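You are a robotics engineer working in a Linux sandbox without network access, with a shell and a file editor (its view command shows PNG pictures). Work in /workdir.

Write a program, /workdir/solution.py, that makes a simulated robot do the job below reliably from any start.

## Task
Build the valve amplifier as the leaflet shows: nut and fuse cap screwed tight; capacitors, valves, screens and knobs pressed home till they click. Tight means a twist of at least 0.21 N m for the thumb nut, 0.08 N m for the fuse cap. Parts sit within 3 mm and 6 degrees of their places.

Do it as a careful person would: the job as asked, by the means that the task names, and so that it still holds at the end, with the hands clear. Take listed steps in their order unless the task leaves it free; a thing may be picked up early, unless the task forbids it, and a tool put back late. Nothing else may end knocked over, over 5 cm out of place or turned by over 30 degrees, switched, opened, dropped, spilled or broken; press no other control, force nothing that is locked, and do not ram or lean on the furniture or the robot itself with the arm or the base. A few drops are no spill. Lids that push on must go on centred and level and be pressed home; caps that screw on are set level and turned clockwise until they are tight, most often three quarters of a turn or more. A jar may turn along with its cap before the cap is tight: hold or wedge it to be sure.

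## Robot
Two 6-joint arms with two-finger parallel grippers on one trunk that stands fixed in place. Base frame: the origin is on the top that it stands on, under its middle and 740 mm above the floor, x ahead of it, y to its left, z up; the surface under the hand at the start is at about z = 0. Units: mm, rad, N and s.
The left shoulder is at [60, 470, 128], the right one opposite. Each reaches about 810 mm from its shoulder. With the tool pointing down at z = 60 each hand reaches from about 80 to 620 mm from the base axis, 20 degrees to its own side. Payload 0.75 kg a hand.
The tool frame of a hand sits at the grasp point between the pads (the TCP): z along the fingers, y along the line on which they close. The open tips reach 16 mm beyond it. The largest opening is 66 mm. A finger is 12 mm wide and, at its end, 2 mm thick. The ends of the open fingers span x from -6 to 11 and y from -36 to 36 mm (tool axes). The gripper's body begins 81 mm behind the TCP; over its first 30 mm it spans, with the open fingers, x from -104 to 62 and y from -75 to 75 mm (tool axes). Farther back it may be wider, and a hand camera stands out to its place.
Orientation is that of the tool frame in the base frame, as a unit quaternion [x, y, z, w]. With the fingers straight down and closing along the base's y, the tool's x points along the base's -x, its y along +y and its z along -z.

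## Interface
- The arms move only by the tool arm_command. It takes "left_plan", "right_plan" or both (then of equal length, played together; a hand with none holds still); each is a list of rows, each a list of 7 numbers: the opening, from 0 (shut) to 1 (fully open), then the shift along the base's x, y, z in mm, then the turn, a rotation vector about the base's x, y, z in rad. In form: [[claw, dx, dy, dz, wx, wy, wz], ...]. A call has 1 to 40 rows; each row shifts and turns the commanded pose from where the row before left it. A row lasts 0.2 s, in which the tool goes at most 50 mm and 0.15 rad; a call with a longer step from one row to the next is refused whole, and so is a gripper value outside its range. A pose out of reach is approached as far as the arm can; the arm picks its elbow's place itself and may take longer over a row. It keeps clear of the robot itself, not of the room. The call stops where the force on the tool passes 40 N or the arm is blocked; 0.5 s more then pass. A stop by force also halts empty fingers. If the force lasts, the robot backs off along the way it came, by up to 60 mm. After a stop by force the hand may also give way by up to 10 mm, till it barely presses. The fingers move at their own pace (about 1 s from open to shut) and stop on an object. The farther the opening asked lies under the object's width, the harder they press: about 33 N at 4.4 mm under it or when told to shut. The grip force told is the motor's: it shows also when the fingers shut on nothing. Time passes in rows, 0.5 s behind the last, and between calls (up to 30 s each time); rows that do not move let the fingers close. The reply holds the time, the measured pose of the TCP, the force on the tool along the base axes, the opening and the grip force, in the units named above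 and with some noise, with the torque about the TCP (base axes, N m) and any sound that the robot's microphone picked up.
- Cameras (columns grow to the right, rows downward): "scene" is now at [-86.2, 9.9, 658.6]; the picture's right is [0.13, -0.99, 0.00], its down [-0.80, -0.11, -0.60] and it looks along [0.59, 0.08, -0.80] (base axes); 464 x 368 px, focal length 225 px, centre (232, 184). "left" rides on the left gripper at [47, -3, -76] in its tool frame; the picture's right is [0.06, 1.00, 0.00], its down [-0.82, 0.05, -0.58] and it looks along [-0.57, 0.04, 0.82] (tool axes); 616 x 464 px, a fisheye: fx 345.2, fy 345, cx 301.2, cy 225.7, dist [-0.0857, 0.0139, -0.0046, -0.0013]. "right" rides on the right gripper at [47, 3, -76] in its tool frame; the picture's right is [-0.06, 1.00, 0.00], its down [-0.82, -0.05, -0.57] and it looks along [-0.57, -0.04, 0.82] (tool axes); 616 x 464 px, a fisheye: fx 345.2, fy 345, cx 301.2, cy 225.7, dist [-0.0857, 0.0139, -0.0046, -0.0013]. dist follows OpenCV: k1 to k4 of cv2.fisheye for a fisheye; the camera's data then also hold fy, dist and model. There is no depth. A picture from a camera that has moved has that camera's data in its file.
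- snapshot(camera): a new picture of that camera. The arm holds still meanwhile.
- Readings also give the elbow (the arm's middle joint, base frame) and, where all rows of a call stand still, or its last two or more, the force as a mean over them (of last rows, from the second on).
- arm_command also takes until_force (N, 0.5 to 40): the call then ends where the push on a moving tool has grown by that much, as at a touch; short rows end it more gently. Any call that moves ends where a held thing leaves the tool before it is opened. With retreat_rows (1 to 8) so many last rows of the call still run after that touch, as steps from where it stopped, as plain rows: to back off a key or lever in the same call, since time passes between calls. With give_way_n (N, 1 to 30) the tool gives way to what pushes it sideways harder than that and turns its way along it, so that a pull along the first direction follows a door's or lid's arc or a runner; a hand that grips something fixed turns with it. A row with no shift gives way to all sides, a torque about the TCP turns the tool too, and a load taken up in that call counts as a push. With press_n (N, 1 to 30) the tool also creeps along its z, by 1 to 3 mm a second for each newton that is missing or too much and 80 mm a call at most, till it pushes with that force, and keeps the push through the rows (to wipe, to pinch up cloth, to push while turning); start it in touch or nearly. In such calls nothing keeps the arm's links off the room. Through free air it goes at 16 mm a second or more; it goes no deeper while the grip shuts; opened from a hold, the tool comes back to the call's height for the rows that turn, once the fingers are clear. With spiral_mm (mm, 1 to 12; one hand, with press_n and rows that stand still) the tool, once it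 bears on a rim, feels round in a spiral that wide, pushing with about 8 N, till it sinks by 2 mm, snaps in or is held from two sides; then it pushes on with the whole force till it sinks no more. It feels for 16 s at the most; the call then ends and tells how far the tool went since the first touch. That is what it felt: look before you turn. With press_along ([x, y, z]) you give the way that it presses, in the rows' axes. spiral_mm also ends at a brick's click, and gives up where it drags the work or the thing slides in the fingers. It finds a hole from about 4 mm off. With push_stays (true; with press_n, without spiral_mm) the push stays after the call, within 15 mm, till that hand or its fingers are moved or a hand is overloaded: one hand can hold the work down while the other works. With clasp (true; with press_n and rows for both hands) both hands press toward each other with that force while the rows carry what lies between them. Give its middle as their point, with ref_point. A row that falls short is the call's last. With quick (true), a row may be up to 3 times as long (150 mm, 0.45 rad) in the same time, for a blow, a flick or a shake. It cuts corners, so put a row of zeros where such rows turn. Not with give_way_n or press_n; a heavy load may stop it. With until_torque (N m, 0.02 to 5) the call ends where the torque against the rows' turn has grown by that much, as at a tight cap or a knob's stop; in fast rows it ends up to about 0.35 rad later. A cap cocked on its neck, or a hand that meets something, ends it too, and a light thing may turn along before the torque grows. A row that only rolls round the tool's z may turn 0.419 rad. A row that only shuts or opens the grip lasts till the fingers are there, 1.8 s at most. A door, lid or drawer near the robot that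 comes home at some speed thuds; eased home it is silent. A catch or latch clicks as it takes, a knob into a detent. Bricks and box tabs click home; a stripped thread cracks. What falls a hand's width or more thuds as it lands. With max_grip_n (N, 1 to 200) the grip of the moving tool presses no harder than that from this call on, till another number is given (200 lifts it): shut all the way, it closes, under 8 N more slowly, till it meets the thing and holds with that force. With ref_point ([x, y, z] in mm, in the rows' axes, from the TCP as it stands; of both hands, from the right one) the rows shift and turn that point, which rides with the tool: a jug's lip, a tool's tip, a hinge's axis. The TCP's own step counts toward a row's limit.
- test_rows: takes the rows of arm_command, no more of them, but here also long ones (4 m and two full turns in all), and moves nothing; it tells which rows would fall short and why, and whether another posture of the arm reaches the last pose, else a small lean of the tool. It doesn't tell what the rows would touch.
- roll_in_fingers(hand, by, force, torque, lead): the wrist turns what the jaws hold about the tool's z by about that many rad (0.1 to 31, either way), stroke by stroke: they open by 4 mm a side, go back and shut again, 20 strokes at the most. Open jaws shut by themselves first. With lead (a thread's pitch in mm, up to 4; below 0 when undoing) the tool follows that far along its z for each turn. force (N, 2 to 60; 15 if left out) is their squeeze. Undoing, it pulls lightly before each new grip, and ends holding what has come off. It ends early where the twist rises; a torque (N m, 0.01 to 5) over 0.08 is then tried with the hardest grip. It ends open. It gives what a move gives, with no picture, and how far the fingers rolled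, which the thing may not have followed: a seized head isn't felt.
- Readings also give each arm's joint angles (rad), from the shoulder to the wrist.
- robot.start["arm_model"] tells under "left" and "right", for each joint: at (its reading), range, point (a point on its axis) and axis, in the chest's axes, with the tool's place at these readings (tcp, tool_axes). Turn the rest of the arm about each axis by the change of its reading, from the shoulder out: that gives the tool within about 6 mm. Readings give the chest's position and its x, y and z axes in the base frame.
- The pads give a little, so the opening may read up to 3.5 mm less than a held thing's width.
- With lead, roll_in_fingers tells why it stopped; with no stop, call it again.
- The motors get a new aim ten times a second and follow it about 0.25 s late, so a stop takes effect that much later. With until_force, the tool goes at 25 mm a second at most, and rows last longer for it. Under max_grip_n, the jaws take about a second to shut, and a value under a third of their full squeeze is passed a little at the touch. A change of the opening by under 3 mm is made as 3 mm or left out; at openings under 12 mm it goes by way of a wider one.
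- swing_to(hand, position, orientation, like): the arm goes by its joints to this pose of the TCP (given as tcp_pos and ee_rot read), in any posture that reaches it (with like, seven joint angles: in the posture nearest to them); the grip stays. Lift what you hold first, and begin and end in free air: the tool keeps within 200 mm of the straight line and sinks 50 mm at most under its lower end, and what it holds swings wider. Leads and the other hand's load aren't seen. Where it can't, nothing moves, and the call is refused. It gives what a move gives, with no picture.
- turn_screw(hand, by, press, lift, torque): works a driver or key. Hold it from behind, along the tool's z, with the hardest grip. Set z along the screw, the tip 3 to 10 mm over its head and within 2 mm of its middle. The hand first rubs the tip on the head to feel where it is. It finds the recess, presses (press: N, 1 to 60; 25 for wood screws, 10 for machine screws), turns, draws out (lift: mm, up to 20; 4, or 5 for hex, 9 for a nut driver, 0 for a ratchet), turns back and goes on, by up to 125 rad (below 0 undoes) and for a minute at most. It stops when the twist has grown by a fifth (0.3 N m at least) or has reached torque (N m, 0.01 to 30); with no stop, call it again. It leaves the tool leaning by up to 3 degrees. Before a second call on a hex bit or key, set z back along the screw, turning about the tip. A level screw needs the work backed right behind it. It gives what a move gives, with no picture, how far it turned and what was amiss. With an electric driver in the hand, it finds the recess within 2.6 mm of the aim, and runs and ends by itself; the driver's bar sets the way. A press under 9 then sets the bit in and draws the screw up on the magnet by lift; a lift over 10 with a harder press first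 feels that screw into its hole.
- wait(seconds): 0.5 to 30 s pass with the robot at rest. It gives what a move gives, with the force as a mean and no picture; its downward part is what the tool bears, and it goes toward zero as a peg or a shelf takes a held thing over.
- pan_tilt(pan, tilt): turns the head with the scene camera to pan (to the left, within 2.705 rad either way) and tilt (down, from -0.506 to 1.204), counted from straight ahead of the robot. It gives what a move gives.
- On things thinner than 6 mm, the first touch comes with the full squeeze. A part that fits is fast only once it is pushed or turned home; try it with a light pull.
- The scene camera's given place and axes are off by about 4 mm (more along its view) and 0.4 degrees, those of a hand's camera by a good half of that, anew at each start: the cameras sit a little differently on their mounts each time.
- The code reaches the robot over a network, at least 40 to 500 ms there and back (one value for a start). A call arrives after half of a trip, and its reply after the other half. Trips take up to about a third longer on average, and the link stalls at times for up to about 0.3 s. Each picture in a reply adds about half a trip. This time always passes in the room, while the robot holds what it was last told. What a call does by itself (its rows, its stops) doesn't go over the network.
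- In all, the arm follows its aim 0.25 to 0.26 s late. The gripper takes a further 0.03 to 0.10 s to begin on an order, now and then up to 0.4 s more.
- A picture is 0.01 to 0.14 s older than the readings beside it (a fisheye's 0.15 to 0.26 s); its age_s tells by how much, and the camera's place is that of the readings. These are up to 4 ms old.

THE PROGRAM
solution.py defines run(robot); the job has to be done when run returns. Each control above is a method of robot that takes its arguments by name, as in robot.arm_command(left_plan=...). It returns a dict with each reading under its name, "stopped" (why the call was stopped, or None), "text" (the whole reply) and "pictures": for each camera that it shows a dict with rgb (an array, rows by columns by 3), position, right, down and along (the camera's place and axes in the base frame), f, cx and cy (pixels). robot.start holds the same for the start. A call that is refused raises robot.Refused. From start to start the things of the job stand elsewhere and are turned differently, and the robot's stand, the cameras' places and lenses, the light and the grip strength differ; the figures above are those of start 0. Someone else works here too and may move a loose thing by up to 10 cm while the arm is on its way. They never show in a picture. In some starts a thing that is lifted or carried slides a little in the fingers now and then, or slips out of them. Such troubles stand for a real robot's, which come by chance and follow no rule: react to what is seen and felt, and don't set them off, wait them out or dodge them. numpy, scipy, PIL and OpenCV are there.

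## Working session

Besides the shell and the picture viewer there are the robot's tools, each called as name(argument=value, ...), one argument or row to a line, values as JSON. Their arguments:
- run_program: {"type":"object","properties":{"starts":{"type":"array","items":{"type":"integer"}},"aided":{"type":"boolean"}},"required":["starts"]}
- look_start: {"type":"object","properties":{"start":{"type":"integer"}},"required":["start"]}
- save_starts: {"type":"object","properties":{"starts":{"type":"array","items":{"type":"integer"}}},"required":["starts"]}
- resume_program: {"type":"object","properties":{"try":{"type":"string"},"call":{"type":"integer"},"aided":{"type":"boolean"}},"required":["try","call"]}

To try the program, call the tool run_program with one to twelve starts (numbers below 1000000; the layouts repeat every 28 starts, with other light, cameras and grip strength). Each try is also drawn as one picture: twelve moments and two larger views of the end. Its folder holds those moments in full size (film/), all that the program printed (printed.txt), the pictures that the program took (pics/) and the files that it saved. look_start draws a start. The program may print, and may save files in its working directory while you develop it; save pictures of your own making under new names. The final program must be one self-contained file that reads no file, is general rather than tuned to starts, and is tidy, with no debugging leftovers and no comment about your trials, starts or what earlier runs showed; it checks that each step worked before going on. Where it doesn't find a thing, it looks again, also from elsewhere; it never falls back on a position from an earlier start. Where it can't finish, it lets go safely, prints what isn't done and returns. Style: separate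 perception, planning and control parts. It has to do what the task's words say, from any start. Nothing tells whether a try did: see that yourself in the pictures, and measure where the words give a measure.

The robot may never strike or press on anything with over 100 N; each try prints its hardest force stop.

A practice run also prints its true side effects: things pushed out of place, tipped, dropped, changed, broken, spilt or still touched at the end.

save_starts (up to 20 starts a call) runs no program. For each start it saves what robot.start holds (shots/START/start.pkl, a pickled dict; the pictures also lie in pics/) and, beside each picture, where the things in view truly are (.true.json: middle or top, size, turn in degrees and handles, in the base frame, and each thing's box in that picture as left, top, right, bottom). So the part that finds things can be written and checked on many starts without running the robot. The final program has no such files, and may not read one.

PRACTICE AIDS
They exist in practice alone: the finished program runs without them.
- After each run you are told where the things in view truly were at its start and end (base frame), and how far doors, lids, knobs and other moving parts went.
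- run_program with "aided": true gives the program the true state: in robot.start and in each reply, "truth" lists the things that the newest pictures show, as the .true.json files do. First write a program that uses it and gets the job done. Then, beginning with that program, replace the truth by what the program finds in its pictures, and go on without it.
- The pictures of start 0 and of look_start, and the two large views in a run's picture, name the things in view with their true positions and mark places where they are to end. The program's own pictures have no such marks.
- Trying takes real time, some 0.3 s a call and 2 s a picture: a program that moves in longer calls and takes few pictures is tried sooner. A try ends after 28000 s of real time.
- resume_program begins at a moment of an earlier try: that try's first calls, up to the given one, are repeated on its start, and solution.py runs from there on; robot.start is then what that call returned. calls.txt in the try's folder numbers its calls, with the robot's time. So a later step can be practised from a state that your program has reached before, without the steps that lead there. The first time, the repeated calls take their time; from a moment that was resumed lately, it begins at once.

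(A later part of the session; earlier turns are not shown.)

```bash
cd /workdir/dev/src; cat 26_parts.py 30_room.py
```

```text
# =====================================================================================================
# Perception: the parts
# =====================================================================================================

def tones(picture):
    """Each pixel's warmth, greenness and lightness, counted from those of the wood around it."""
    r, g, b = np.moveaxis(np.log(picture.smooth), -1, 0)
    values = np.dstack([r - b, g - (r + b) / 2, g])
    small = values[::8, ::8]
    wood = (np.abs(small[..., 0] - 0.7) < 0.35) & (np.abs(small[..., 1] - 0.06) < 0.15) & (small[..., 2] > 3.7)
    wood &= picture.blocked[::8, ::8] == 0
    usual = np.median(small[wood], 0) if wood.sum() > 25 else np.array([0.65, 0.05, 4.8])
    wood &= np.abs(small[..., 0] - usual[0] + 0.3 * np.maximum(small[..., 2] - usual[2], 0)) < 0.17
    sums = cv2.GaussianBlur(np.dstack([(small - usual) * wood[..., None], wood]).astype(np.float32), (0, 0), 4)
    local = (usual + sums[..., :3] / (sums[..., 3:] + 0.03)).astype(np.float32)
    return values - cv2.resize(local, values.shape[1::-1])


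@lru_cache(maxsize=1)
def looks_of(picture):
    """For each look, an image that runs from -1 (unlike it) to 1 (like it); 0 where the view is blocked."""
    warm, green, light = np.moveaxis(tones(picture), -1, 0)
    bright = np.clip(light, 0, 1)
    looks = np.zeros((GLASS + 1,) + warm.shape, np.float32)

    def define(look, *margins):
        looks[look] = np.clip(np.min(margins, 0), -1, 1) * (picture.blocked == 0)

    define(WARM, (warm + 0.28) * 5)
    define(WOOD, (0.17 - np.abs(warm)) * 10, (0.08 - np.abs(green)) * 20, (light + 0.8) * 4)
    define(BLUE, (-0.255 - green - 0.15 * warm + 0.5 * np.clip(-0.9 - warm, 0, 0.3)) * 9, (-0.4 - warm) * 4)
    define(GREEN, (green - 0.15) * 7, (-0.05 - warm) * 4)
    define(RED, (-0.17 - green) * 7, (warm + 0.3) * 4)
    define(ORANGE, (warm - 0.25 + 0.6 * bright) * 3.5, (0.17 - green) * 12, (green + 0.15) * 10)
    define(YELLOW, (green + 0.08 * np.clip(warm, 0, 1) - 0.13 + 0.1 * bright) * 9, (warm + 0.8 * bright + 0.05) * 4)
    define(GREY, (-0.23 - warm) * 5, (light + 1.5 * np.minimum(warm + 0.55, 0) + 0.33) * 4, (0.08 - green) * 12, (green + 0.17) * 15)
    define(BRASS, (light - 0.25) * 4, (-0.1 - warm) * 5, np.minimum((green + 0.08) * 15, 0.6))
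    define(BAND, np.maximum((green - 0.035) * 14, -0.2), np.maximum((warm + 0.35) * 4, -0.2))
    define(LIT, (light + 0.6) * 2.5)
    define(SHADE, (-0.35 - light) * 2.5)
    define(SMOKY, (-0.2 - warm) * 6, (warm + 0.74) * 8, (0.1 - green) * 12, (green + 0.19) * 15, 1.1 - 2.5 * np.clip(light, 0, 0.6))
    define(DARK, (-0.66 - light - 0.8 * warm) * 3, (warm - light + 0.27) * 4, (0.1 - green) * 10, (green + 0.17) * 15)
    define(SILVER, (-0.3 - warm) * 5, (warm + 1.0) * 6, (0.1 - green) * 12, (green + 0.2) * 15)
    define(SMOKY, np.maximum(looks[SMOKY], looks[DARK]))
    define(BRASS, np.maximum(looks[BRASS], looks[YELLOW]))
    define(MIRROR, -np.maximum(np.maximum(looks[BLUE], 0.5 * looks[DARK]), 0))
    return looks


def cast(kind, feet, axes, eye, rays, grown=0.0):
    """For each pose (foot, axis) of a part and each ray, the look that the ray meets; -1 where it passes by."""
    offsets, axes, rays = (np.asarray(v, np.float32) for v in (eye - feet, axes, rays))
    start, climb_rate = (offsets * axes).sum(1)[:, None], axes @ rays.T
    climb_rate[np.abs(climb_rate) < 1e-5] = 1e-5
    a = np.maximum(1 - climb_rate ** 2, 1e-6)
    b = offsets @ rays.T - climb_rate * start
    spare = b * b - a * ((offsets ** 2).sum(1)[:, None] - start ** 2)
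    nearest, met = np.full(a.shape, np.inf, np.float32), np.full(a.shape, -1, np.int8)
    for low, high, radius, look in kind.guise(axes[0, 2] > 0.7)[1]:
        root = np.sqrt(np.maximum(spare + a * (radius + grown) ** 2, 0))
        ends = (low - grown - start) / climb_rate, (high + grown - start) / climb_rate
        wall, face = (-b - root) / a, np.minimum(*ends)
        enter = np.maximum(wall, face)
        hit = (enter < np.minimum((root - b) / a, np.maximum(*ends))) & (enter < nearest)
        if look == GLASS:
            met[hit & (met < 0)] = GLASS
            continue
        if look == METAL:
            outward = offsets[:, 2:] + enter * rays[:, 2] - (start + enter * climb_rate) * axes[:, 2:]
            upward = rays[:, 2] + 2 * np.where(wall > face, root * outward / radius ** 2, -climb_rate * axes[:, 2:])
            look = np.where(upward > 0.05, GREY, MIRROR)
        nearest, met = np.where(hit, enter, nearest), np.where(hit, look, met).astype(np.int8)
    return met


class Patch:
    """The rays of a picture through a ball, with the looks that they show."""

    def __init__(self, picture, middle, radius, count):
        self.eye = picture.eye
        across, up = square_to(unit(middle - self.eye))
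        index = np.arange(count) + 0.5
        distance = np.linalg.norm(middle - self.eye)
        reach = radius * distance / math.sqrt(max(distance ** 2 - radius ** 2, 0.3 * distance ** 2)) * np.sqrt(index / count)
        points = middle + (reach * np.cos(2.39996 * index))[:, None] * across + (reach * np.sin(2.39996 * index))[:, None] * up
        self.rays = unit(points - self.eye)
        pixels = picture.project(points)
        self.free = sample(picture.blocked, pixels, 1) == 0
        self.looks = np.array([sample(image, pixels) for image in looks_of(picture)] + [np.zeros(count)])

    def scores(self, kind, feet, axes):
        met = cast(kind, feet, axes, self.eye, self.rays)
        return (self.looks[met, np.arange(len(self.rays))] * np.where(met == BAND, 3, 1)).sum(1)

    def judge(self, kind, foot, axis):
        """How well a part at this pose fits (1 at best), and how much of it is in view."""
        met, grown = (cast(kind, foot[None], axis[None], self.eye, self.rays, size)[0] for size in (0, 1.5))
        around = (cast(kind, foot[None], axis[None], self.eye, self.rays, 6)[0] >= 0) & (grown < 0) & self.free
        values = self.looks[met, np.arange(len(met))]
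        groups = [values[(met == look) & self.free] for look in range(BLUE, MIRROR)]
        weights = np.sqrt([len(group) for group in groups])
        if not weights.any() or not around.any():
            return 0.0, 0.0
        inside = sum(weight * group.mean() for weight, group in zip(weights, groups) if weight) / weights.sum()
        spill = (self.looks[kind.guise(axis[2] > 0.7)[0], around] > 0).mean()
        return float(inside + values[met >= MIRROR].sum() / (met >= 0).sum() - 1.5 * spill), float(self.free[met >= 0].mean())


def resting(kind, state, guesses, level=0.0):
    """Feet and axes for rows of (x, y, heading) of a part's middle."""
    if state == LYING:
        axes = np.c_[np.cos(guesses[:, 2]), np.sin(guesses[:, 2]), np.zeros(len(guesses))]
    else:
        axes = np.tile(UP if state == STANDING else -UP, (len(guesses), 1))
    height = level + (kind.radius if state == LYING else kind.height / 2)
    return np.c_[guesses[:, :2], np.full(len(guesses), height)] - axes * kind.height / 2, axes


def fit_resting(picture, kind, state, middle, heading_guess, doubt, level=0.0, rays=500):
    """Fits a part that rests on a level, near a guess of its middle and of its heading (None: any)."""
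    size = math.hypot(kind.radius, kind.height / 2)
    turn = 0.0 if state != LYING else doubt / 40
    guesses = np.random.default_rng(0).normal(size=(400 if heading_guess is None else 80, 3)) * [doubt, doubt, turn] / 2
    guesses[:, :2] += middle[:2]
    guesses[:, 2] += np.linspace(0, 2 * math.pi, len(guesses)) if heading_guess is None else heading_guess
    middle = np.r_[middle[:2], level + (kind.radius if state == LYING else kind.height / 2)]
    for count, spread in ((400, doubt / 3), (rays, doubt / 16 + 0.4)):
        patch = Patch(picture, middle, size + 3 * spread + 6, count)
        best, value = climb(lambda g: patch.scores(kind, *resting(kind, state, g, level)), guesses,
                            np.array([spread, spread, spread / 25]), 3, 60)
        guesses, middle[:2] = best[None], best[:2]
    feet, axes = resting(kind, state, np.array([best, best + [0, 0, math.pi]]), level)
    lead = np.subtract(*patch.scores(kind, feet, axes))
    index = int(lead < 0)
    part = Part(kind, feet[index], axes[index], *patch.judge(kind, feet[index], axes[index]), abs(lead) / max(value, 1))
    if kind is FUSE_STAND:
        part.fit = min(part.fit, rim_contrast(picture, part))
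    return part


def rim_contrast(picture, stand):
    """How clearly the wooden stand's top is lighter than what lies around it."""
    ring = np.array([heading(angle) for angle in np.arange(24) * math.pi / 12])
    inner, outer = (stand.foot + UP * STAND_TOP + (stand.kind.radius + step) * ring for step in (-2, 2))
    contrast = np.log(sample(picture.smooth, picture.project(inner), 1) / sample(picture.smooth, picture.project(outer), 1))
    free = picture.sees(inner) & picture.sees(outer)
    return float(np.clip(10 * contrast[free, 0], -1, 1).mean()) if free.sum() > 8 else 0.0


def way_round_by_ends(picture, tube):
    """Evidence that a lying capacitor or screen points as its axis says: its metal top mirrors the wood."""
    for sign in (1, -1):
        end = tube.middle + sign * tube.axis * tube.kind.height / 2
        facing = sign * tube.axis @ unit(picture.eye - end)
        points = end + np.array([y * np.cross(UP, tube.axis) + z * UP for y in (-9, -7, 7, 9) for z in (-3, 0, 3)])
        if facing > 0.25:
            seen = sample(looks_of(picture)[WARM], picture.project(points)).mean()
            return sign * seen * min(4 * (facing - 0.25), 1) * min(250 / np.linalg.norm(picture.eye - end), 1)
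    return 0.0


def seeds(picture, look, room):
    """Pixels in the middle of patches of a look that lie on the wood, with each patch's half width in mm."""
    looks = looks_of(picture)
    image = cv2.GaussianBlur(np.maximum(looks[look], 0), (0, 0), 1.5)
    depth = cv2.distanceTransform((image > 0.2).astype(np.uint8), cv2.DIST_L2, 3) + image
    rows, columns = np.nonzero((depth >= cv2.dilate(depth, np.ones((21, 21)))) & (image > 0.3))
    order = np.argsort(-depth[rows, columns])
    pixels = np.c_[columns, rows][order].astype(float)
    spots = picture.on_level(pixels, 15.0)
    distance = np.linalg.norm(spots - picture.eye, axis=1)
    ring = spots[:, None] + 50 * np.array([heading(a) for a in np.arange(16) * math.pi / 8])
    wood = sample(looks[WOOD], picture.project(ring)) * (room.from_furniture(ring) > 10)
    good = (wood.sum(1) > 0.5) & (distance < 450) & room.in_work_area(spots) & ~room.hidden(picture.eye, spots)
    return zip(pixels[good], (depth[rows, columns][order] * distance / picture.focal[0])[good])


def find_loose(picture, room, kinds, any_state=False):
    """Every part of these kinds that the picture seems to show on the table."""
    finds = []
    guises = [(kind, state, *kind.guise(state == STANDING)) for kind in kinds
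              for state in ((STANDING, LYING, UPSIDE_DOWN) if any_state else (kind.usually,))]
    for look in sorted({key for _, _, key, _ in guises}, key=lambda look: (look == GREY, look)):
        for pixel, half_width in seeds(picture, look, room):
            ray = picture.rays(pixel)[None]
            if any(f.fit > 0.4 and cast(f.kind, f.foot[None], f.axis[None], picture.eye, ray, 2)[0, 0] >= 0 for f in finds):
                continue
            for kind, state, _, pieces in (guise for guise in guises if guise[2] == look):
                size = max(radius for *_, radius, shown in pieces if shown in (look, METAL, DARK, BRASS))
                if not 0.3 * size < half_width < 1.35 * size + 2 + (state != LYING) * size * kind.height / 150:
                    continue
                start = picture.on_level(pixel, kind.radius if state == LYING else 0.85 * kind.height)
                find = fit_resting(picture, kind, state, start, None if state == LYING else 0.0,
                                   8 + kind.height / 3 if state == LYING else 4 + size / 2)
                if find.fit > 0.15 and find.view > 0.6 and room.from_furniture(find.core * [1, 1, 0] + UP * 15).min() > kind.radius - 3:
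                    finds.append(find)
    return finds


def overlap(a, b):
    """How deep two parts would lie in each other."""
    apart = np.linalg.norm((a.core[:, None] - b.core)[..., :2], axis=-1).min()
    return a.kind.radius + b.kind.radius - apart


def refit(picture, part, doubt, rays=500):
    """A part fitted anew in a picture, as round as it was, with what the picture tells for that way round."""
    seen = fit_resting(picture, part.kind, part.state, part.middle, part.heading, doubt, part.level, rays)
    seen = seen if seen.axis @ part.axis >= 0 else seen.reversed()
    if seen.state == LYING:
        seen.way_round = way_round_by_ends(picture, seen) * (seen.fit > 0.2) if seen.kind in TUBES else 5 * seen.way_round * max(seen.fit, 0)
    return seen


def averaged(find, fits, eyes):
    """One pose from a find's fits in several pictures; it fits the worse the less they agree."""
    weights = np.array([(f.view * 250 / max(np.linalg.norm(f.middle - eye), 200)) ** 3 for f, eye in zip(fits, eyes)])
    support = np.array([f.fit for f in fits]) * weights
    if not (support > 0).any():
        return Part(find.kind, find.foot, find.axis)
    trust = np.maximum(support, 0) ** 2
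    axis, middle = unit(trust @ [f.axis for f in fits]), trust @ [f.middle for f in fits] / trust.sum()
    scatter = np.array([np.linalg.norm(f.middle - middle) + 20 * np.linalg.norm(np.cross(f.axis, axis)) for f in fits])
    fit = np.minimum(support, support / (1 + (scatter / 8) ** 4)).sum() / (weights.sum() + 0.3)
    way_round = [f.way_round for f in fits] @ (np.ones(len(fits)) if find.kind in TUBES else weights)
    part = Part(find.kind, middle - axis * find.kind.height / 2, axis, fit, 1.0, way_round)
    return part if way_round >= 0 else part.reversed()


def take_stock(pictures, room, wanted, known=(), any_state=False):
    """The best finds in the pictures for the wanted numbers of each kind, apart from the known parts."""
    candidates = []
    for find in sorted((f for p in pictures for f in find_loose(p, room, wanted, any_state)), key=lambda f: -f.fit):
        if not any(c.kind is find.kind and c.state == find.state and np.linalg.norm(c.middle - find.middle) < 10 for c in candidates):
            candidates.append(find)
    fits, eyes = {find: [] for find in candidates}, {find: [] for find in candidates}
    for picture in pictures:
        for find in candidates:
            middle = find.middle[None]
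            if np.linalg.norm(middle - picture.eye) < 480 and picture.sees(middle)[0] and not room.hidden(picture.eye, middle)[0]:
                fits[find].append(refit(picture, find, 6))
                eyes[find].append(picture.eye)
    chosen = []
    for find in sorted((averaged(c, fits[c], eyes[c]) for c in candidates), key=lambda f: -f.fit):
        lacking = sum(c.kind is find.kind for c in chosen) < wanted[find.kind]
        if lacking and find.fit > 0.15 and all(overlap(find, other) < 8 for other in (*chosen, *known)):
            chosen.append(find)
    return chosen


def bare_cells(picture, cells):
    """Which cells of the table the picture shows as bare wood."""
    rays = cells - picture.eye
    distance = np.linalg.norm(rays, axis=-1)
    wood = sample(cv2.blur(looks_of(picture)[WOOD], (3, 3)), picture.project(cells))
    return (wood > 0.1) & (distance < 650) & (rays[..., 2] < -0.35 * distance)


# =====================================================================================================
# Planning: clearance, paths and views
# =====================================================================================================

FINGER_BALLS = np.array([(x, y, z, r) for xs, y, z, r in (
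    ((-4.5, 7.5), 1.3, 14.5, 1.5), ((-3.5, 7.5), 2.6, 8.0, 2.6), ((-3.0, 7.5), 4.3, 0.0, 4.0), ((-5.0, 8.0), 6.8, -10.0, 6.0),
    ((-7.0, 8.0), 10.5, -24.0, 8.5), ((-10.0, 9.0), 15.0, -40.0, 12.0), ((-15.0, 15.0), 18.0, -60.0, 15.0)) for x in xs])
BODY_BALLS = np.array([(x, y, -91.0, 19.0) for x in (-14, 9) for y in (-60, -30, 0, 30, 60)]
                      + [(50, 0, -83, 13), (33, 0, -86, 10), (-86, -10, -117, 26), (-86, 10, -117, 26), (-50, 0, -120, 22),
                         (-5, 0, -125, 35), (-5, 0, -170, 40), (0, 0, -205, 42)])
NO_BALLS = np.zeros((0, 4))


def hand_balls(gap, load=NO_BALLS):
    """Balls (centre, radius) in the tool frame that fill the hand and what it holds."""
    finger = FINGER_BALLS + [0, gap / 2, 0, 0]
    return np.r_[finger, finger * [1, -1, 1, 1], BODY_BALLS, load]


def corner_distance(sideways, lengthways):
    """The signed distance from a prism, given those from its outline and from its ends."""
    return np.sqrt(np.maximum(sideways, 0) ** 2 + np.maximum(lengthways, 0) ** 2) + np.minimum(np.maximum(sideways, lengthways), 0)


class Room:
    """What the arms have to keep clear of."""

    CELL = 5.0
    CORNER = np.array([-100.0, -900.0])
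    CLUTTER_HEIGHT = 95.0
    ROBOT_POSTS = [(0, 0, 54, 50), (0, 0, 45, 105), (-8, 0, 28, 700),
                   (60, 470, 105, 25), (60, 470, 70, 150), (60, -470, 105, 25), (60, -470, 70, 150)]

    def __init__(self, calibration, leaflet):
        self.calibration, self.leaflet = calibration, leaflet
        self.parts, self.filled = [], []
        steps = np.meshgrid(np.arange(180), np.arange(380), [0], indexing="ij")
        self.cells = np.stack(steps, -1)[:, :, 0] * self.CELL + np.r_[self.CORNER, 0]
        self.bare = np.zeros(self.cells.shape[:2], bool)
        self.to_clutter = np.full(self.bare.shape, -50.0, np.float32)

    def update_clutter(self):
        """Whatever place was neither seen bare nor is taken by a known thing may hold someone else's things."""
        self.bare |= self.from_known(self.cells + 8 * UP, self.cylinders()) < 14
        clutter = cv2.morphologyEx(np.uint8(~self.bare), cv2.MORPH_OPEN, np.ones((3, 3)))
        outside, inside = (cv2.distanceTransform(mask, cv2.DIST_L2, 5) for mask in (1 - clutter, clutter))
        self.to_clutter = (outside - inside) * np.float32(self.CELL)

    @property
    def seated(self):
        return [Part(seat.kind, seat.frame(self.calibration.chassis, seat.home)[:3, 3], UP) for seat in self.filled]

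    def cylinders(self, without=None):
        """Rows of middle, axis, radius and half height for the robot's posts, the chassis's fittings and the parts."""
        fittings = ([(*BOLT, 3, BOLT_TOP), (*FUSE_HOLDER, 7, HOLDER_TOP)] + [(*at, 3, SHAFT_TOP) for at in DIALS.values()]
                    + [(x, y, r + 1, DECK + RIM) for x, y, *_, r in (*VALVE_RINGS.values(), *CLIP_RINGS.values())])
        rows = [(x, y, top / 2, *UP, r, top / 2) for x, y, r, top in self.ROBOT_POSTS]
        rows += [(*carry(self.calibration.chassis, [x, y, top / 2]), *UP, r, top / 2) for x, y, r, top in fittings]
        rows += [row for part in (*self.parts, *self.seated) if part is not without for row in part.cylinders()]
        return np.array(rows)

    def from_furniture(self, points):
        """Distances from the chassis's box and the leaflet's wedge."""
        box = np.abs(carry(inverse(self.calibration.chassis), points)) - [*DECK_HALF, DECK]
        x, y, z = np.moveaxis(carry(inverse(self.leaflet), points), -1, 0)
        face = np.maximum(z * math.sin(LEAFLET_LEAN) - x * math.cos(LEAFLET_LEAN), z - LEAFLET_SIZE[1] * math.cos(LEAFLET_LEAN))
        return np.minimum(corner_distance(corner_distance(box[..., 0], box[..., 1]), box[..., 2]),
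                          corner_distance(np.abs(y) - LEAFLET_SIZE[0] / 2, face))

    def from_clutter(self, points):
        sideways = sample(self.to_clutter, ((points[..., :2] - self.CORNER) / self.CELL)[..., ::-1], -50)
        return corner_distance(sideways, points[..., 2] - self.CLUTTER_HEIGHT)

    def from_known(self, points, cylinders):
        if points.size > 30000:
            return np.concatenate([self.from_known(half, cylinders) for half in np.array_split(points.reshape(-1, 3), 2)]).reshape(points.shape[:-1])
        flat, cylinders = points.reshape(-1, 3).astype(np.float32), cylinders.astype(np.float32)
        middles, axes = cylinders[:, :3], cylinders[:, 3:6]
        along = flat @ axes.T - (middles * axes).sum(1)
        squared = (flat ** 2).sum(1)[:, None] - 2 * flat @ middles.T + (middles ** 2).sum(1) - along ** 2
        near = corner_distance(np.sqrt(np.maximum(squared, 0)) - cylinders[:, 6], np.abs(along) - cylinders[:, 7]).min(1)
        return np.minimum(near, self.from_furniture(flat)).reshape(points.shape[:-1])

    def distances(self, points, cylinders):
        """How far points lie from the nearest thing that stands on the table."""
        return np.minimum(self.from_known(points, cylinders), self.from_clutter(points))

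    def clearances(self, tools, balls, cylinders):
        """For each tool pose and each ball, its clearance from things and its height over the table."""
        centres = balls[:, :3] @ np.swapaxes(tools[..., :3, :3], -1, -2) + tools[..., None, :3, 3]
        return self.distances(centres, cylinders) - balls[:, 3], centres[..., 2] - balls[:, 3]

    def least_clearance(self, tools, balls, cylinders):
        return np.minimum(*self.clearances(tools, balls, cylinders)).min(-1)

    def in_work_area(self, points):
        """Which points lie over the part of the table where this job's things can be."""
        free = [np.hypot(points[..., 0] - x, points[..., 1] - y) > radius for x, y, radius, _ in self.ROBOT_POSTS]
        return (np.all(free, 0) & (np.abs(points[..., 0] - 360) < 360) & (self.from_furniture(points) > 0)
                & (np.abs(carry(inverse(self.leaflet), points)[..., 1]) < 570))

    def hidden(self, eye, points):
        """Which points the chassis or the leaflet hide from an eye."""
        steps = (eye - points)[..., None, :] * np.array([0.03, 0.07, 0.12, 0.2, 0.3, 0.45, 0.6, 0.8])[:, None]
        return (self.from_furniture(points[..., None, :] + steps) < 0).any(-1)


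def travel_time(start, end):
    """Roughly how many seconds a move between two postures takes."""
    change = np.abs(end - start)
    return np.maximum(2.0 * change[..., :3].max(-1), 1.4 * change[..., 3:].max(-1))


def transit(room, arm, start, end, balls, margin=22.0):
    """Postures that lead from one to another, with the arm raised no more than needed to keep clear on the way."""
    share = np.linspace(0, 1, 5 + int(6 * travel_time(start, end)))
    cylinders, best = room.cylinders(), None
    for lift, ramp in [(0.0, 1)] + [(lift, ramp) for lift in (0.08, 0.16, 0.25, 0.35, 0.5, 0.7) for ramp in (0.3, 0.1)]:
        hump = np.sin(np.clip(np.minimum(share, 1 - share) / ramp, 0, 1) * math.pi / 2)
        progress = np.clip(1.2 * share - 0.1, 0, 1) if ramp == 0.1 else share
        path = start + progress[:, None] * (end - start) + hump[:, None] * lift * np.array([0, -1, 0.3, 0, 0.4, 0])
        path = np.clip(path, np.minimum(arm.LOW + 0.1, np.minimum(start, end)), np.maximum(arm.HIGH - 0.1, np.maximum(start, end)))
        tools = np.array([arm.forward(q) for q in path])
        clear = room.least_clearance(tools, balls, cylinders)
        from_ends = [np.linalg.norm(tools[:, :3, 3] - tools[i, :3, 3], axis=1) for i in (0, -1)]
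        wanted = np.minimum(margin, np.minimum(clear[0] + 0.2 * from_ends[0], clear[-1] + 0.2 * from_ends[1]) - 2)
        lack = (wanted - clear).max()
        if best is None or lack < best[0] - 1:
            best = lack, path
        if lack <= 0:
            break
    return best[1][1:]


class ViewPlanner:
    """Picks the hand-camera views that tell most about the arms' errors or about the unseen table."""

    def __init__(self, room, side, template):
        self.room, self.side, self.template = room, side, template
        arm, mount = room.calibration.arms[side], room.calibration.mount(side)
        random = np.random.default_rng(0)
        tools = np.array([pose(rotation(heading(towards) * lean) @ hand_turn(out * arm.sign + math.pi + spin),
                               arm.shoulder * [1, 1, 0] + heading(out * arm.sign) * far + UP * height)
                          for out, far, height, spin, towards, lean in random.uniform(
                              [-1.55, 170, 160, -2.2, 0, 0], [0.5, 640, 250, 2.2, 2 * math.pi, 0.85], (3500, 6))])
        x, y, z = carry(inverse(room.leaflet), tools[:, :3, 3]).T
        self.tools = tools[(arm.ease(tools) > 0) & (np.abs(y) < 560) & (x < z * math.tan(LEAFLET_LEAN) - 110)]
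        self.postures, self.cameras = arm.solve(self.tools), self.tools @ mount
        self.unused = np.ones(len(self.tools), bool)
        self.refresh()

    def refresh(self):
        self.clear = self.room.least_clearance(self.tools, hand_balls(MAX_GAP), self.room.cylinders())

    def sight(self, points, farthest):
        """Which views see which points from near and steeply enough."""
        rows = []
        for cameras in np.array_split(self.cameras, 20):
            rays = points - cameras[:, None, :3, 3]
            distance = np.linalg.norm(rays, axis=-1)
            free = sample(self.template.margin, self.template.pixels(rays @ cameras[:, :3, :3]), 1) == 0
            rows.append(free & (distance < farthest) & (rays[..., 2] < -0.55 * distance))
        return np.concatenate(rows)

    def choose(self, gains, now, least_clear):
        value = np.where(self.unused & (self.clear > least_clear), gains / (4 + travel_time(now, self.postures)), -1)
        index = value.argmax()
        self.unused[index] = False
        return index if value[index] > 0 else None

    def for_calibration(self, now):
        model = self.room.calibration
        rings = MARKS.points[MARKS.kinds != MARKS.BORDER][::12]
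        share = self.sight(carry(model.chassis, np.r_[rings, MARKS.points[MARKS.owners == "edge"][::5]]), 520).mean(1)
        if sum(sighting[0] == self.side for sighting in model.sightings) < 2:
            return self.choose(share ** 4 * (share > 0.2), now, 55)
        gains = np.zeros(len(share))
        for i in np.flatnonzero(share > min(0.4, 0.6 * share.max())):
            gains[i] = model.worth(self.side, self.postures[i]) ** 2
        return self.choose(gains, now, 35)

    def coverage(self, points):
        """Which views show which points of the table well."""
        sight = self.sight(points, 400)
        views, spots = np.nonzero(sight & (self.room.from_furniture(points) < 90))
        sight[views, spots] = ~self.room.hidden(self.cameras[views, :3, 3], points[spots])
        return sight
```

```bash
cd /workdir/dev/src; cat 32_moves.py 40_hand.py
```

```text
# =====================================================================================================
# Planning: grips, and the way of a part to its seat
# =====================================================================================================

# For each kind: the width that the fingers meet, the height of their tips in a grip from above, and that of a slanted grip.
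HOLDS = {TRANSFORMER: (58, 6, 15), DISC: (21.6, 4.8, 8), NUT: (28, 2.5, 7), FUSE: (6.3, 20, 25), FUSE_CAP: (22, 9, 15),
         CAPACITOR: (30, 20, 28), SCREEN: (29, 25, 31), GREEN_VALVE: (20, 19, 30), RED_VALVE: (26, 29, 38),
         BLACK_VALVE: (31, 40, 47), RED_KNOB: (23, 5, 11), BLUE_KNOB: (23, 5, 11), YELLOW_KNOB: (23, 5, 11)}
TIP, PAD = 15.8, np.array([3.0, 0.0, 9.5])
UPRIGHT_SLANTS, RAISING_SLANTS = (0, 10, -10, 20, -20, 28, -28), (36, 43, 50, -48, -55, -61)
RELAYING_SLANTS = (75, -75, 90, -90, 105, -105, 128, -128, 142, -142)
SPINS = np.array([pose(rotation(UP * angle)) for angle in np.arange(48) * math.pi / 24])


class Grip:
    """How a part sits in the fingers: they close across its axis, and slant by so many degrees from it."""

    def __init__(self, kind, slant):
        self.kind, self.slant = kind, slant
        self.width, tips, height = HOLDS[kind]
        angle = math.radians(slant)
        if slant in UPRIGHT_SLANTS:
            height = tips + (TIP - PAD[2]) * math.cos(angle) + 5 * abs(math.sin(angle))
        turn = hand_turn(0, angle)
        self.tool = pose(turn, UP * height - turn @ (PAD * [kind not in (NUT, FUSE_CAP), 1, 1]))

    @property
    def load(self):
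        """Balls in the tool frame that fill the part."""
        kind = self.kind
        heights = np.linspace(0.3 * min(kind.radius, kind.height), kind.height - 0.3 * min(kind.radius, kind.height), 4)
        if kind.height > 1.5 * kind.radius:
            centres, radius = heights[:, None] * UP, kind.radius
        else:
            radius = kind.height / 2 + 1
            centres = (kind.radius - radius + 2) * SPINS[::6, :3, 0] + UP * kind.height / 2
        return np.c_[carry(inverse(self.tool), centres), np.full(len(centres), radius)]


def payload(part):
    """What the fingers take of a find."""
    return Part(FUSE, part.foot + UP * FUSE_IN_STAND, UP) if part.kind is FUSE_STAND else part


def aligned(tool, held, foot, axis):
    """The pose near that of the tool which puts the part held in it on this foot and axis."""
    frame = tool @ held
    return nudged(frame, np.r_[foot - frame[:3, 3], turn_between(frame[:3, 2], axis)]) @ inverse(held)


def free_roll(room, arm, tool, opening):
    """How far the hand can roll back and forth from this pose."""
    angles = np.arange(-60, 61) * 0.1
    tools = tool @ np.array([pose(rotation(UP * angle)) for angle in angles])
    spin = arm.solve(tool)[5] - arm.sign * angles
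    free = (room.least_clearance(tools, BODY_BALLS, room.cylinders()) > 10) & (np.abs(spin) < 2.75)
    return -0.1 * np.argmin(np.r_[free[59::-1], False]), 0.1 * np.argmin(np.r_[free[61:], False])


@dataclass
class Stance:
    """Where a hand stands to take or leave a part, and how far it opens there."""

    tool: np.ndarray
    opening: float


@dataclass
class Move:
    """One carry of a part, to its seat or to a stop on the table."""

    side: str
    grip: Grip
    take: Stance
    leave: Stance
    stop: Part
    cost: float


class MovePlanner:
    """Finds the safest chain of carries from where a part is to its seat, with stops on the table to change the grip or the hand."""

    HOVER, STOP_COST = 50.0, 14.0

    def __init__(self, room, part, seat):
        self.room, self.seat = room, seat
        self.part = payload(part)
        self.cylinders = room.cylinders(without=part)

    def finger_costs(self, tools, grip):
        """For each tool pose, the cost and size of the opening that best keeps the fingers off the neighbours."""
        openings, costs = np.minimum(grip.width + np.array([16, 10, 6]), MAX_GAP), []
        for opening, extra in zip(openings, (0, 1, 3)):
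            things, table = self.room.clearances(tools, hand_balls(opening)[:2 * len(FINGER_BALLS)], self.cylinders)
            near = things.min(-1)
            costs.append(np.where((near > -3) & (table.min(-1) > -1), extra + 0.5 * np.maximum(4 - near, 0) ** 2, np.inf))
        return np.min(costs, 0), openings[np.argmin(costs, 0)]

    def rate(self, arm, grip, frames, rise, in_the_open=False):
        """For each frame of the part, the cost of the best stance, its tool pose and its opening."""
        tools = frames[:, None] @ SPINS[::4 if in_the_open else 1] @ grip.tool
        roll = np.abs(tools[..., 2, 1])
        usable = (tools[..., 2, 2] < (-0.55 if grip.slant > 0 else -0.45)) & (roll < (0.01 if in_the_open else 0.51))
        ease = np.full(usable.shape, -1.0)
        ease[usable] = np.minimum(arm.ease(tools[usable]), arm.ease(shifted(tools[usable], UP * rise)) + 0.05)
        usable = ease > 0
        costs, openings = np.full(usable.shape, np.inf), np.full(usable.shape, min(grip.width + 24, MAX_GAP), float)
        if usable.any():
            q, chosen = arm.solve(tools[usable]), tools[usable]
            things, table = self.room.clearances(chosen, BODY_BALLS, self.cylinders)
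            body = np.minimum(things.min(-1), table.min(-1))
            costs[usable] = (np.where(body > 7, 0.04 * np.maximum(22 - body, 0) ** 2, np.inf) + 25 * np.maximum(0.25 - ease[usable], 0)
                             + 40 * roll[usable] ** 2 + 5 * roll[usable] + np.abs(q) @ [0, 0, 0, 0.5, 0, 0.4] + 4 * np.maximum(0.8 - q[:, 4], 0))
            if not in_the_open:
                extra, openings[usable] = self.finger_costs(chosen, grip)
                costs[usable] += extra
        best = np.arange(len(frames)), costs.argmin(1)
        return costs[best], tools[best], openings[best]

    def stops(self, count, lying):
        """Poses of the part at free places of the table that lie near its way."""
        spots = self.room.cells[::8, ::8].reshape(-1, 3)
        spots = spots[self.room.in_work_area(spots)]
        kind = self.part.kind
        free = self.room.distances(spots + UP * 10, self.cylinders) - (kind.height / 2 if lying else kind.radius)
        target = self.seat.frame(self.room.calibration.chassis, 0)[:3, 3]
        detour = np.linalg.norm(spots - self.part.middle, axis=1) + np.linalg.norm(spots - target, axis=1)
        order = np.argsort(detour + 6 * np.maximum(60 - free, 0))
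        order = order[free[order] > 22][:count]
        extras = 0.004 * detour[order] + 0.1 * np.maximum(50 - free[order], 0)
        if not lying:
            return [Part(kind, spot, UP) for spot in spots[order]], extras
        axes = SPINS[::6, :3, 0]
        return ([Part(kind, spot + UP * kind.radius - axis * kind.height / 2, axis) for spot in spots[order] for axis in axes],
                np.repeat(extras, len(axes)))

    def search(self, slants, stops, extras, shunned):
        """The first carry of the cheapest chain over these stops, or None."""
        start, end = self.part.frame, self.seat.frame(self.room.calibration.chassis, self.seat.home)
        between = np.array([stop.frame for stop in stops]).reshape(-1, 4, 4)
        holds, rated = [(side, Grip(self.part.kind, slant)) for side in SIDES for slant in slants], []
        for side, grip in holds:
            arm = self.room.calibration.arms[side]
            here = self.rate(arm, grip, start[None], self.HOVER)
            there = self.rate(arm, grip, end[None], self.seat.entry - self.seat.home + 15)
            here[0][0] += 12 * shunned.count((side, grip.slant))
            there[0][0] += 0.004 * grip.slant ** 2 + 0.25 * abs(grip.slant)
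            if grip.slant not in ((0,) if self.seat.way == SCREW else UPRIGHT_SLANTS):
                there[0][0] = np.inf
            rated.append([np.concatenate(v) for v in zip(here, there, self.rate(arm, grip, between, self.HOVER, True))])
        costs = np.array([cost for cost, _, _ in rated])
        to_go = np.r_[np.inf, 0.0, np.full(len(stops), np.inf)]
        for _ in range(3):
            onward = (costs + to_go).min(1)
            to_go[2:] = (costs[:, 2:] + onward[:, None]).min(0) + self.STOP_COST + extras
        totals = costs[:, :1] + costs + to_go
        hold, node = np.unravel_index(totals.argmin(), totals.shape)
        if not np.isfinite(totals[hold, node]):
            return None
        take, leave = (Stance(rated[hold][1][i], rated[hold][2][i]) for i in (0, node))
        return Move(*holds[hold], take, leave, stops[node - 2] if node > 1 else None, totals[hold, node])

    def plan(self, shunned=()):
        """The next carry; grips (side, slant) that have failed are shunned."""
        best = self.search(UPRIGHT_SLANTS, [], np.zeros(0), shunned)
        if (best is None or best.cost > 1.5 * self.STOP_COST) and self.part.kind is not FUSE:
            best = self.search(UPRIGHT_SLANTS + RAISING_SLANTS, *self.stops(90, False), shunned)
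        if best is None or best.cost > 5.5 * self.STOP_COST:
            (standing, a), (lying, b) = self.stops(40, False), self.stops(25, True)
            wider = self.search(UPRIGHT_SLANTS + RAISING_SLANTS + RELAYING_SLANTS, standing + lying, np.r_[a, b], shunned)
            best = min(filter(None, (best, wider)), key=lambda move: move.cost, default=None)
        return best


# =====================================================================================================
# Control: one hand
# =====================================================================================================

class Trouble(Exception):
    """A step has not worked out."""


class Hand:
    """Moves one arm in calibrated coordinates and keeps its latest readings."""

    ROW_SHIFT, ROW_TURN, ROW_ROLL = 45.0, 0.14, 0.4
    PLAY = np.radians([0.18, 0.55, 0.45, 0.18, 0.22, 0.18])

    def __init__(self, rig, side):
        self.rig, self.side = rig, side
        self.model = rig.calibration
        self.arm = self.model.arms[side]
        self.take_readings(rig.robot.start)
        self.aim, self.strain = self.read_pose, np.zeros(6)
        self.claw, self.load = 1.0, NO_BALLS

    def take_readings(self, reply):
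        side = self.side
        rough = np.array(reply[side + "_joint angles"], float)[[0, 1, 3, 4, 5, 6]]
        self.joints = self.arm.refine(rough, np.array(reply[side + "_tcp_pos"], float))
        self.read_pose = self.arm.forward(self.joints)
        self.force = np.array(reply[side + "_ft_force"], float)
        self.twist = -np.array(reply[side + "_moment"], float) @ self.read_pose[:3, 2]
        self.gap = float(reply[side + "_finger_gap"])

    @property
    def tool(self):
        """The true pose of the tool."""
        return self.model.tool(self.side, self.joints)

    @property
    def posture(self):
        return self.model.true_joints(self.side, self.joints)

    def as_read(self, tool):
        """What the readings would tell with the tool truly at this pose."""
        joints = self.arm.solve(tool)
        if np.isnan(joints).any():
            return tool @ inverse(self.tool) @ self.read_pose
        return self.arm.forward(self.model.read_joints(self.side, joints))

    def rows_through(self, poses, pace=1.0):
        """Rows of even length that lead the commanded pose through these poses, given as read."""
        poses = [self.aim, *poses]
        steps = np.array([step_between(a, b) for a, b in zip(poses, poses[1:])])
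        lengths = np.maximum(np.linalg.norm(steps[:, :3], axis=1) / self.ROW_SHIFT,
                             np.linalg.norm(steps[:, 3:], axis=1) / self.ROW_TURN) / pace + 1e-9
        ends = np.cumsum(lengths)
        rows, here = [], self.aim
        for mark in np.linspace(0, ends[-1], math.ceil(ends[-1]) + 1)[1:]:
            i = min(np.searchsorted(ends, mark), len(steps) - 1)
            there = nudged(poses[i], steps[i] * (1 - (ends[i] - mark) / lengths[i]))
            rows.append(np.r_[self.claw, step_between(here, there)])
            here = there
        return rows

    def still(self, count):
        return [np.r_[self.claw, np.zeros(6)]] * count

    def send(self, rows, **options):
        """Plays the rows; the reply tells of the last call that they took."""
        while True:
            now, rows = rows[:40], rows[40:]
            reply = self.rig.call("arm_command", **{self.side + "_plan": [[float(v) for v in row] for row in now]}, **options)
            aims = [self.aim]
            for row in now:
                aims.append(nudged(aims[-1], row[1:]))
            for change in np.nan_to_num(np.diff(self.arm.solve(np.array(aims)), axis=0)):
                self.strain = np.clip(self.strain + change, -self.PLAY, self.PLAY)
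            self.aim = aims[-1]
            if reply["stopped"] or "out of reach" in reply["text"] or "press_n" in options:
                self.aim, self.strain = self.read_pose, np.zeros(6)
                return reply
            if not rows:
                return reply

    def move(self, *tools, pace=1.0, rest=0, **options):
        return self.send(self.rows_through([self.as_read(tool) for tool in tools], pace) + self.still(rest), **options)

    def correct(self, goal, pace=0.3, rest=2, **options):
        """Moves the commanded pose by what the tool lacks of the goal, plus the play of the joints that have to turn back."""
        wanted = self.as_read(goal)
        change = np.nan_to_num(self.arm.solve(wanted) - self.joints)
        play = (np.sign(change) * self.PLAY - self.strain) * np.minimum(np.abs(change) / self.PLAY, 1)
        step = step_between(self.read_pose, wanted) + step_between(self.read_pose, self.arm.forward(self.joints + play))
        return self.send(self.rows_through([nudged(self.aim, step)], pace) + self.still(rest), **options)

    def settle(self, goal, sideways, upwards, tries=4, **options):
        """Corrects until the tool is within so many mm of the goal; tells whether it met something on the way."""
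        for _ in range(tries):
            miss = step_between(self.tool, goal)
            if np.hypot(*miss[:2]) < sideways and abs(miss[2]) < upwards and np.linalg.norm(miss[3:]) < 0.02:
                break
            if self.correct(shifted(goal, -UP * miss[2] * (abs(miss[2]) < upwards)), **options)["stopped"]:
                return True
        note('   settled', _, step_between(self.tool, goal)[:3], np.degrees(step_between(self.tool, goal)[3:]))
        return False

    def rise(self, height, rest=0):
        """Goes straight up, as far as the arm reaches."""
        heights = [h for h in np.arange(height, 10, -5) if self.arm.ease(shifted(self.tool, UP * h)) > -0.1]
        return self.correct(shifted(self.tool, UP * max(heights, default=10)), 0.4, rest)

    def touch_down(self, depth, force=7.0):
        """Lowers the tool slowly by at most so many mm; tells whether it met something."""
        rows = self.rows_through([shifted(self.aim, -UP * depth)], 3 / self.ROW_SHIFT)
        return bool(self.send(rows, until_force=force)["stopped"])

    def press(self, force, seconds, **options):
        """Pushes straight down; tells whether something clicked."""
        down = self.read_pose[:3, :3] @ self.tool[:3, :3].T @ -UP
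        reply = self.send(self.still(round(5 * seconds)), press_n=force, press_along=[float(v) for v in down], **options)
        return "click" in reply["text"]

    def roll(self, angle, pace=1.0, **options):
        """Turns the tool about its own axis, clockwise as seen from behind."""
        count = math.ceil(abs(angle) / (self.ROW_ROLL * pace) + 1e-9)
        return self.send([np.r_[self.claw, 0, 0, 0, self.aim[:3, 2] * angle / count]] * count, **options)

    def open_to(self, gap):
        self.claw = min(gap / MAX_GAP, 1.0)
        self.send(self.still(2))

    def shut(self, force=200):
        self.claw = 0.0
        self.send(self.still(3), max_grip_n=force)

    def travel(self, goal, *then, rest=0):
        """Goes to a posture on a clear path, then straight through further tool poses."""
        path = transit(self.rig.room, self.arm, self.posture, goal, hand_balls(max(self.gap, self.claw * MAX_GAP), self.load))
        poses = [self.arm.forward(self.model.read_joints(self.side, q)) for q in path]
        return self.send(self.rows_through(poses + [self.as_read(tool) for tool in then]) + self.still(rest))

    def come_over(self, tool, height, rest):
        """Travels to a tool pose by way of one above it."""
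        heights = [h for h in np.linspace(height, 0, 5) if self.arm.ease(shifted(tool, UP * h)) > -0.1]
        return self.travel(self.arm.solve(shifted(tool, UP * max(heights, default=0))), tool, rest=rest)

    @property
    def parking(self):
        return pose(hand_turn(math.pi), self.arm.shoulder + [220, 0, 130])

    def park(self):
        if np.linalg.norm(self.tool[:3, 3] - self.parking[:3, 3]) > 40:
            self.travel(self.arm.solve(self.parking))

    def picture(self, reply):
        picture = Picture(reply["pictures"][self.side], np.eye(4))
        picture.taken = self.side, self.joints, self.gap
        self.rig.place(picture)
        return picture

    def look(self):
        return self.picture(self.rig.call("snapshot", camera=self.side))


class Rig:
    """The robot: its calibration, its hands and its head."""

    def __init__(self, robot):
        self.robot = robot
        self.calibration = Calibration()
        self.room = None
        self.hands = {side: Hand(self, side) for side in SIDES}

    def call(self, control, **arguments):
        reply = getattr(self.robot, control)(**arguments)
        for side, hand in self.hands.items():
            if side + "_tcp_pos" in reply:
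                hand.take_readings(reply)
        return reply

    def use(self, side):
        """That hand, with the other one out of its way."""
        for other, hand in self.hands.items():
            if other != side:
                hand.park()
        return self.hands[side]

    def place(self, picture):
        """Gives a hand camera's picture its pose by the present calibration."""
        side, joints, gap = picture.taken
        tool = self.calibration.tool(side, joints)
        picture.place = tool @ self.calibration.mount(side)
        picture.block_fingers(tool, gap)

    def overview(self):
        data = self.call("snapshot", camera="scene")["pictures"]["scene"]
        u, _, v = np.linalg.svd(np.column_stack([data["right"], data["down"], data["along"]]))
        return Picture(data, pose(u @ v, data["position"]))
```

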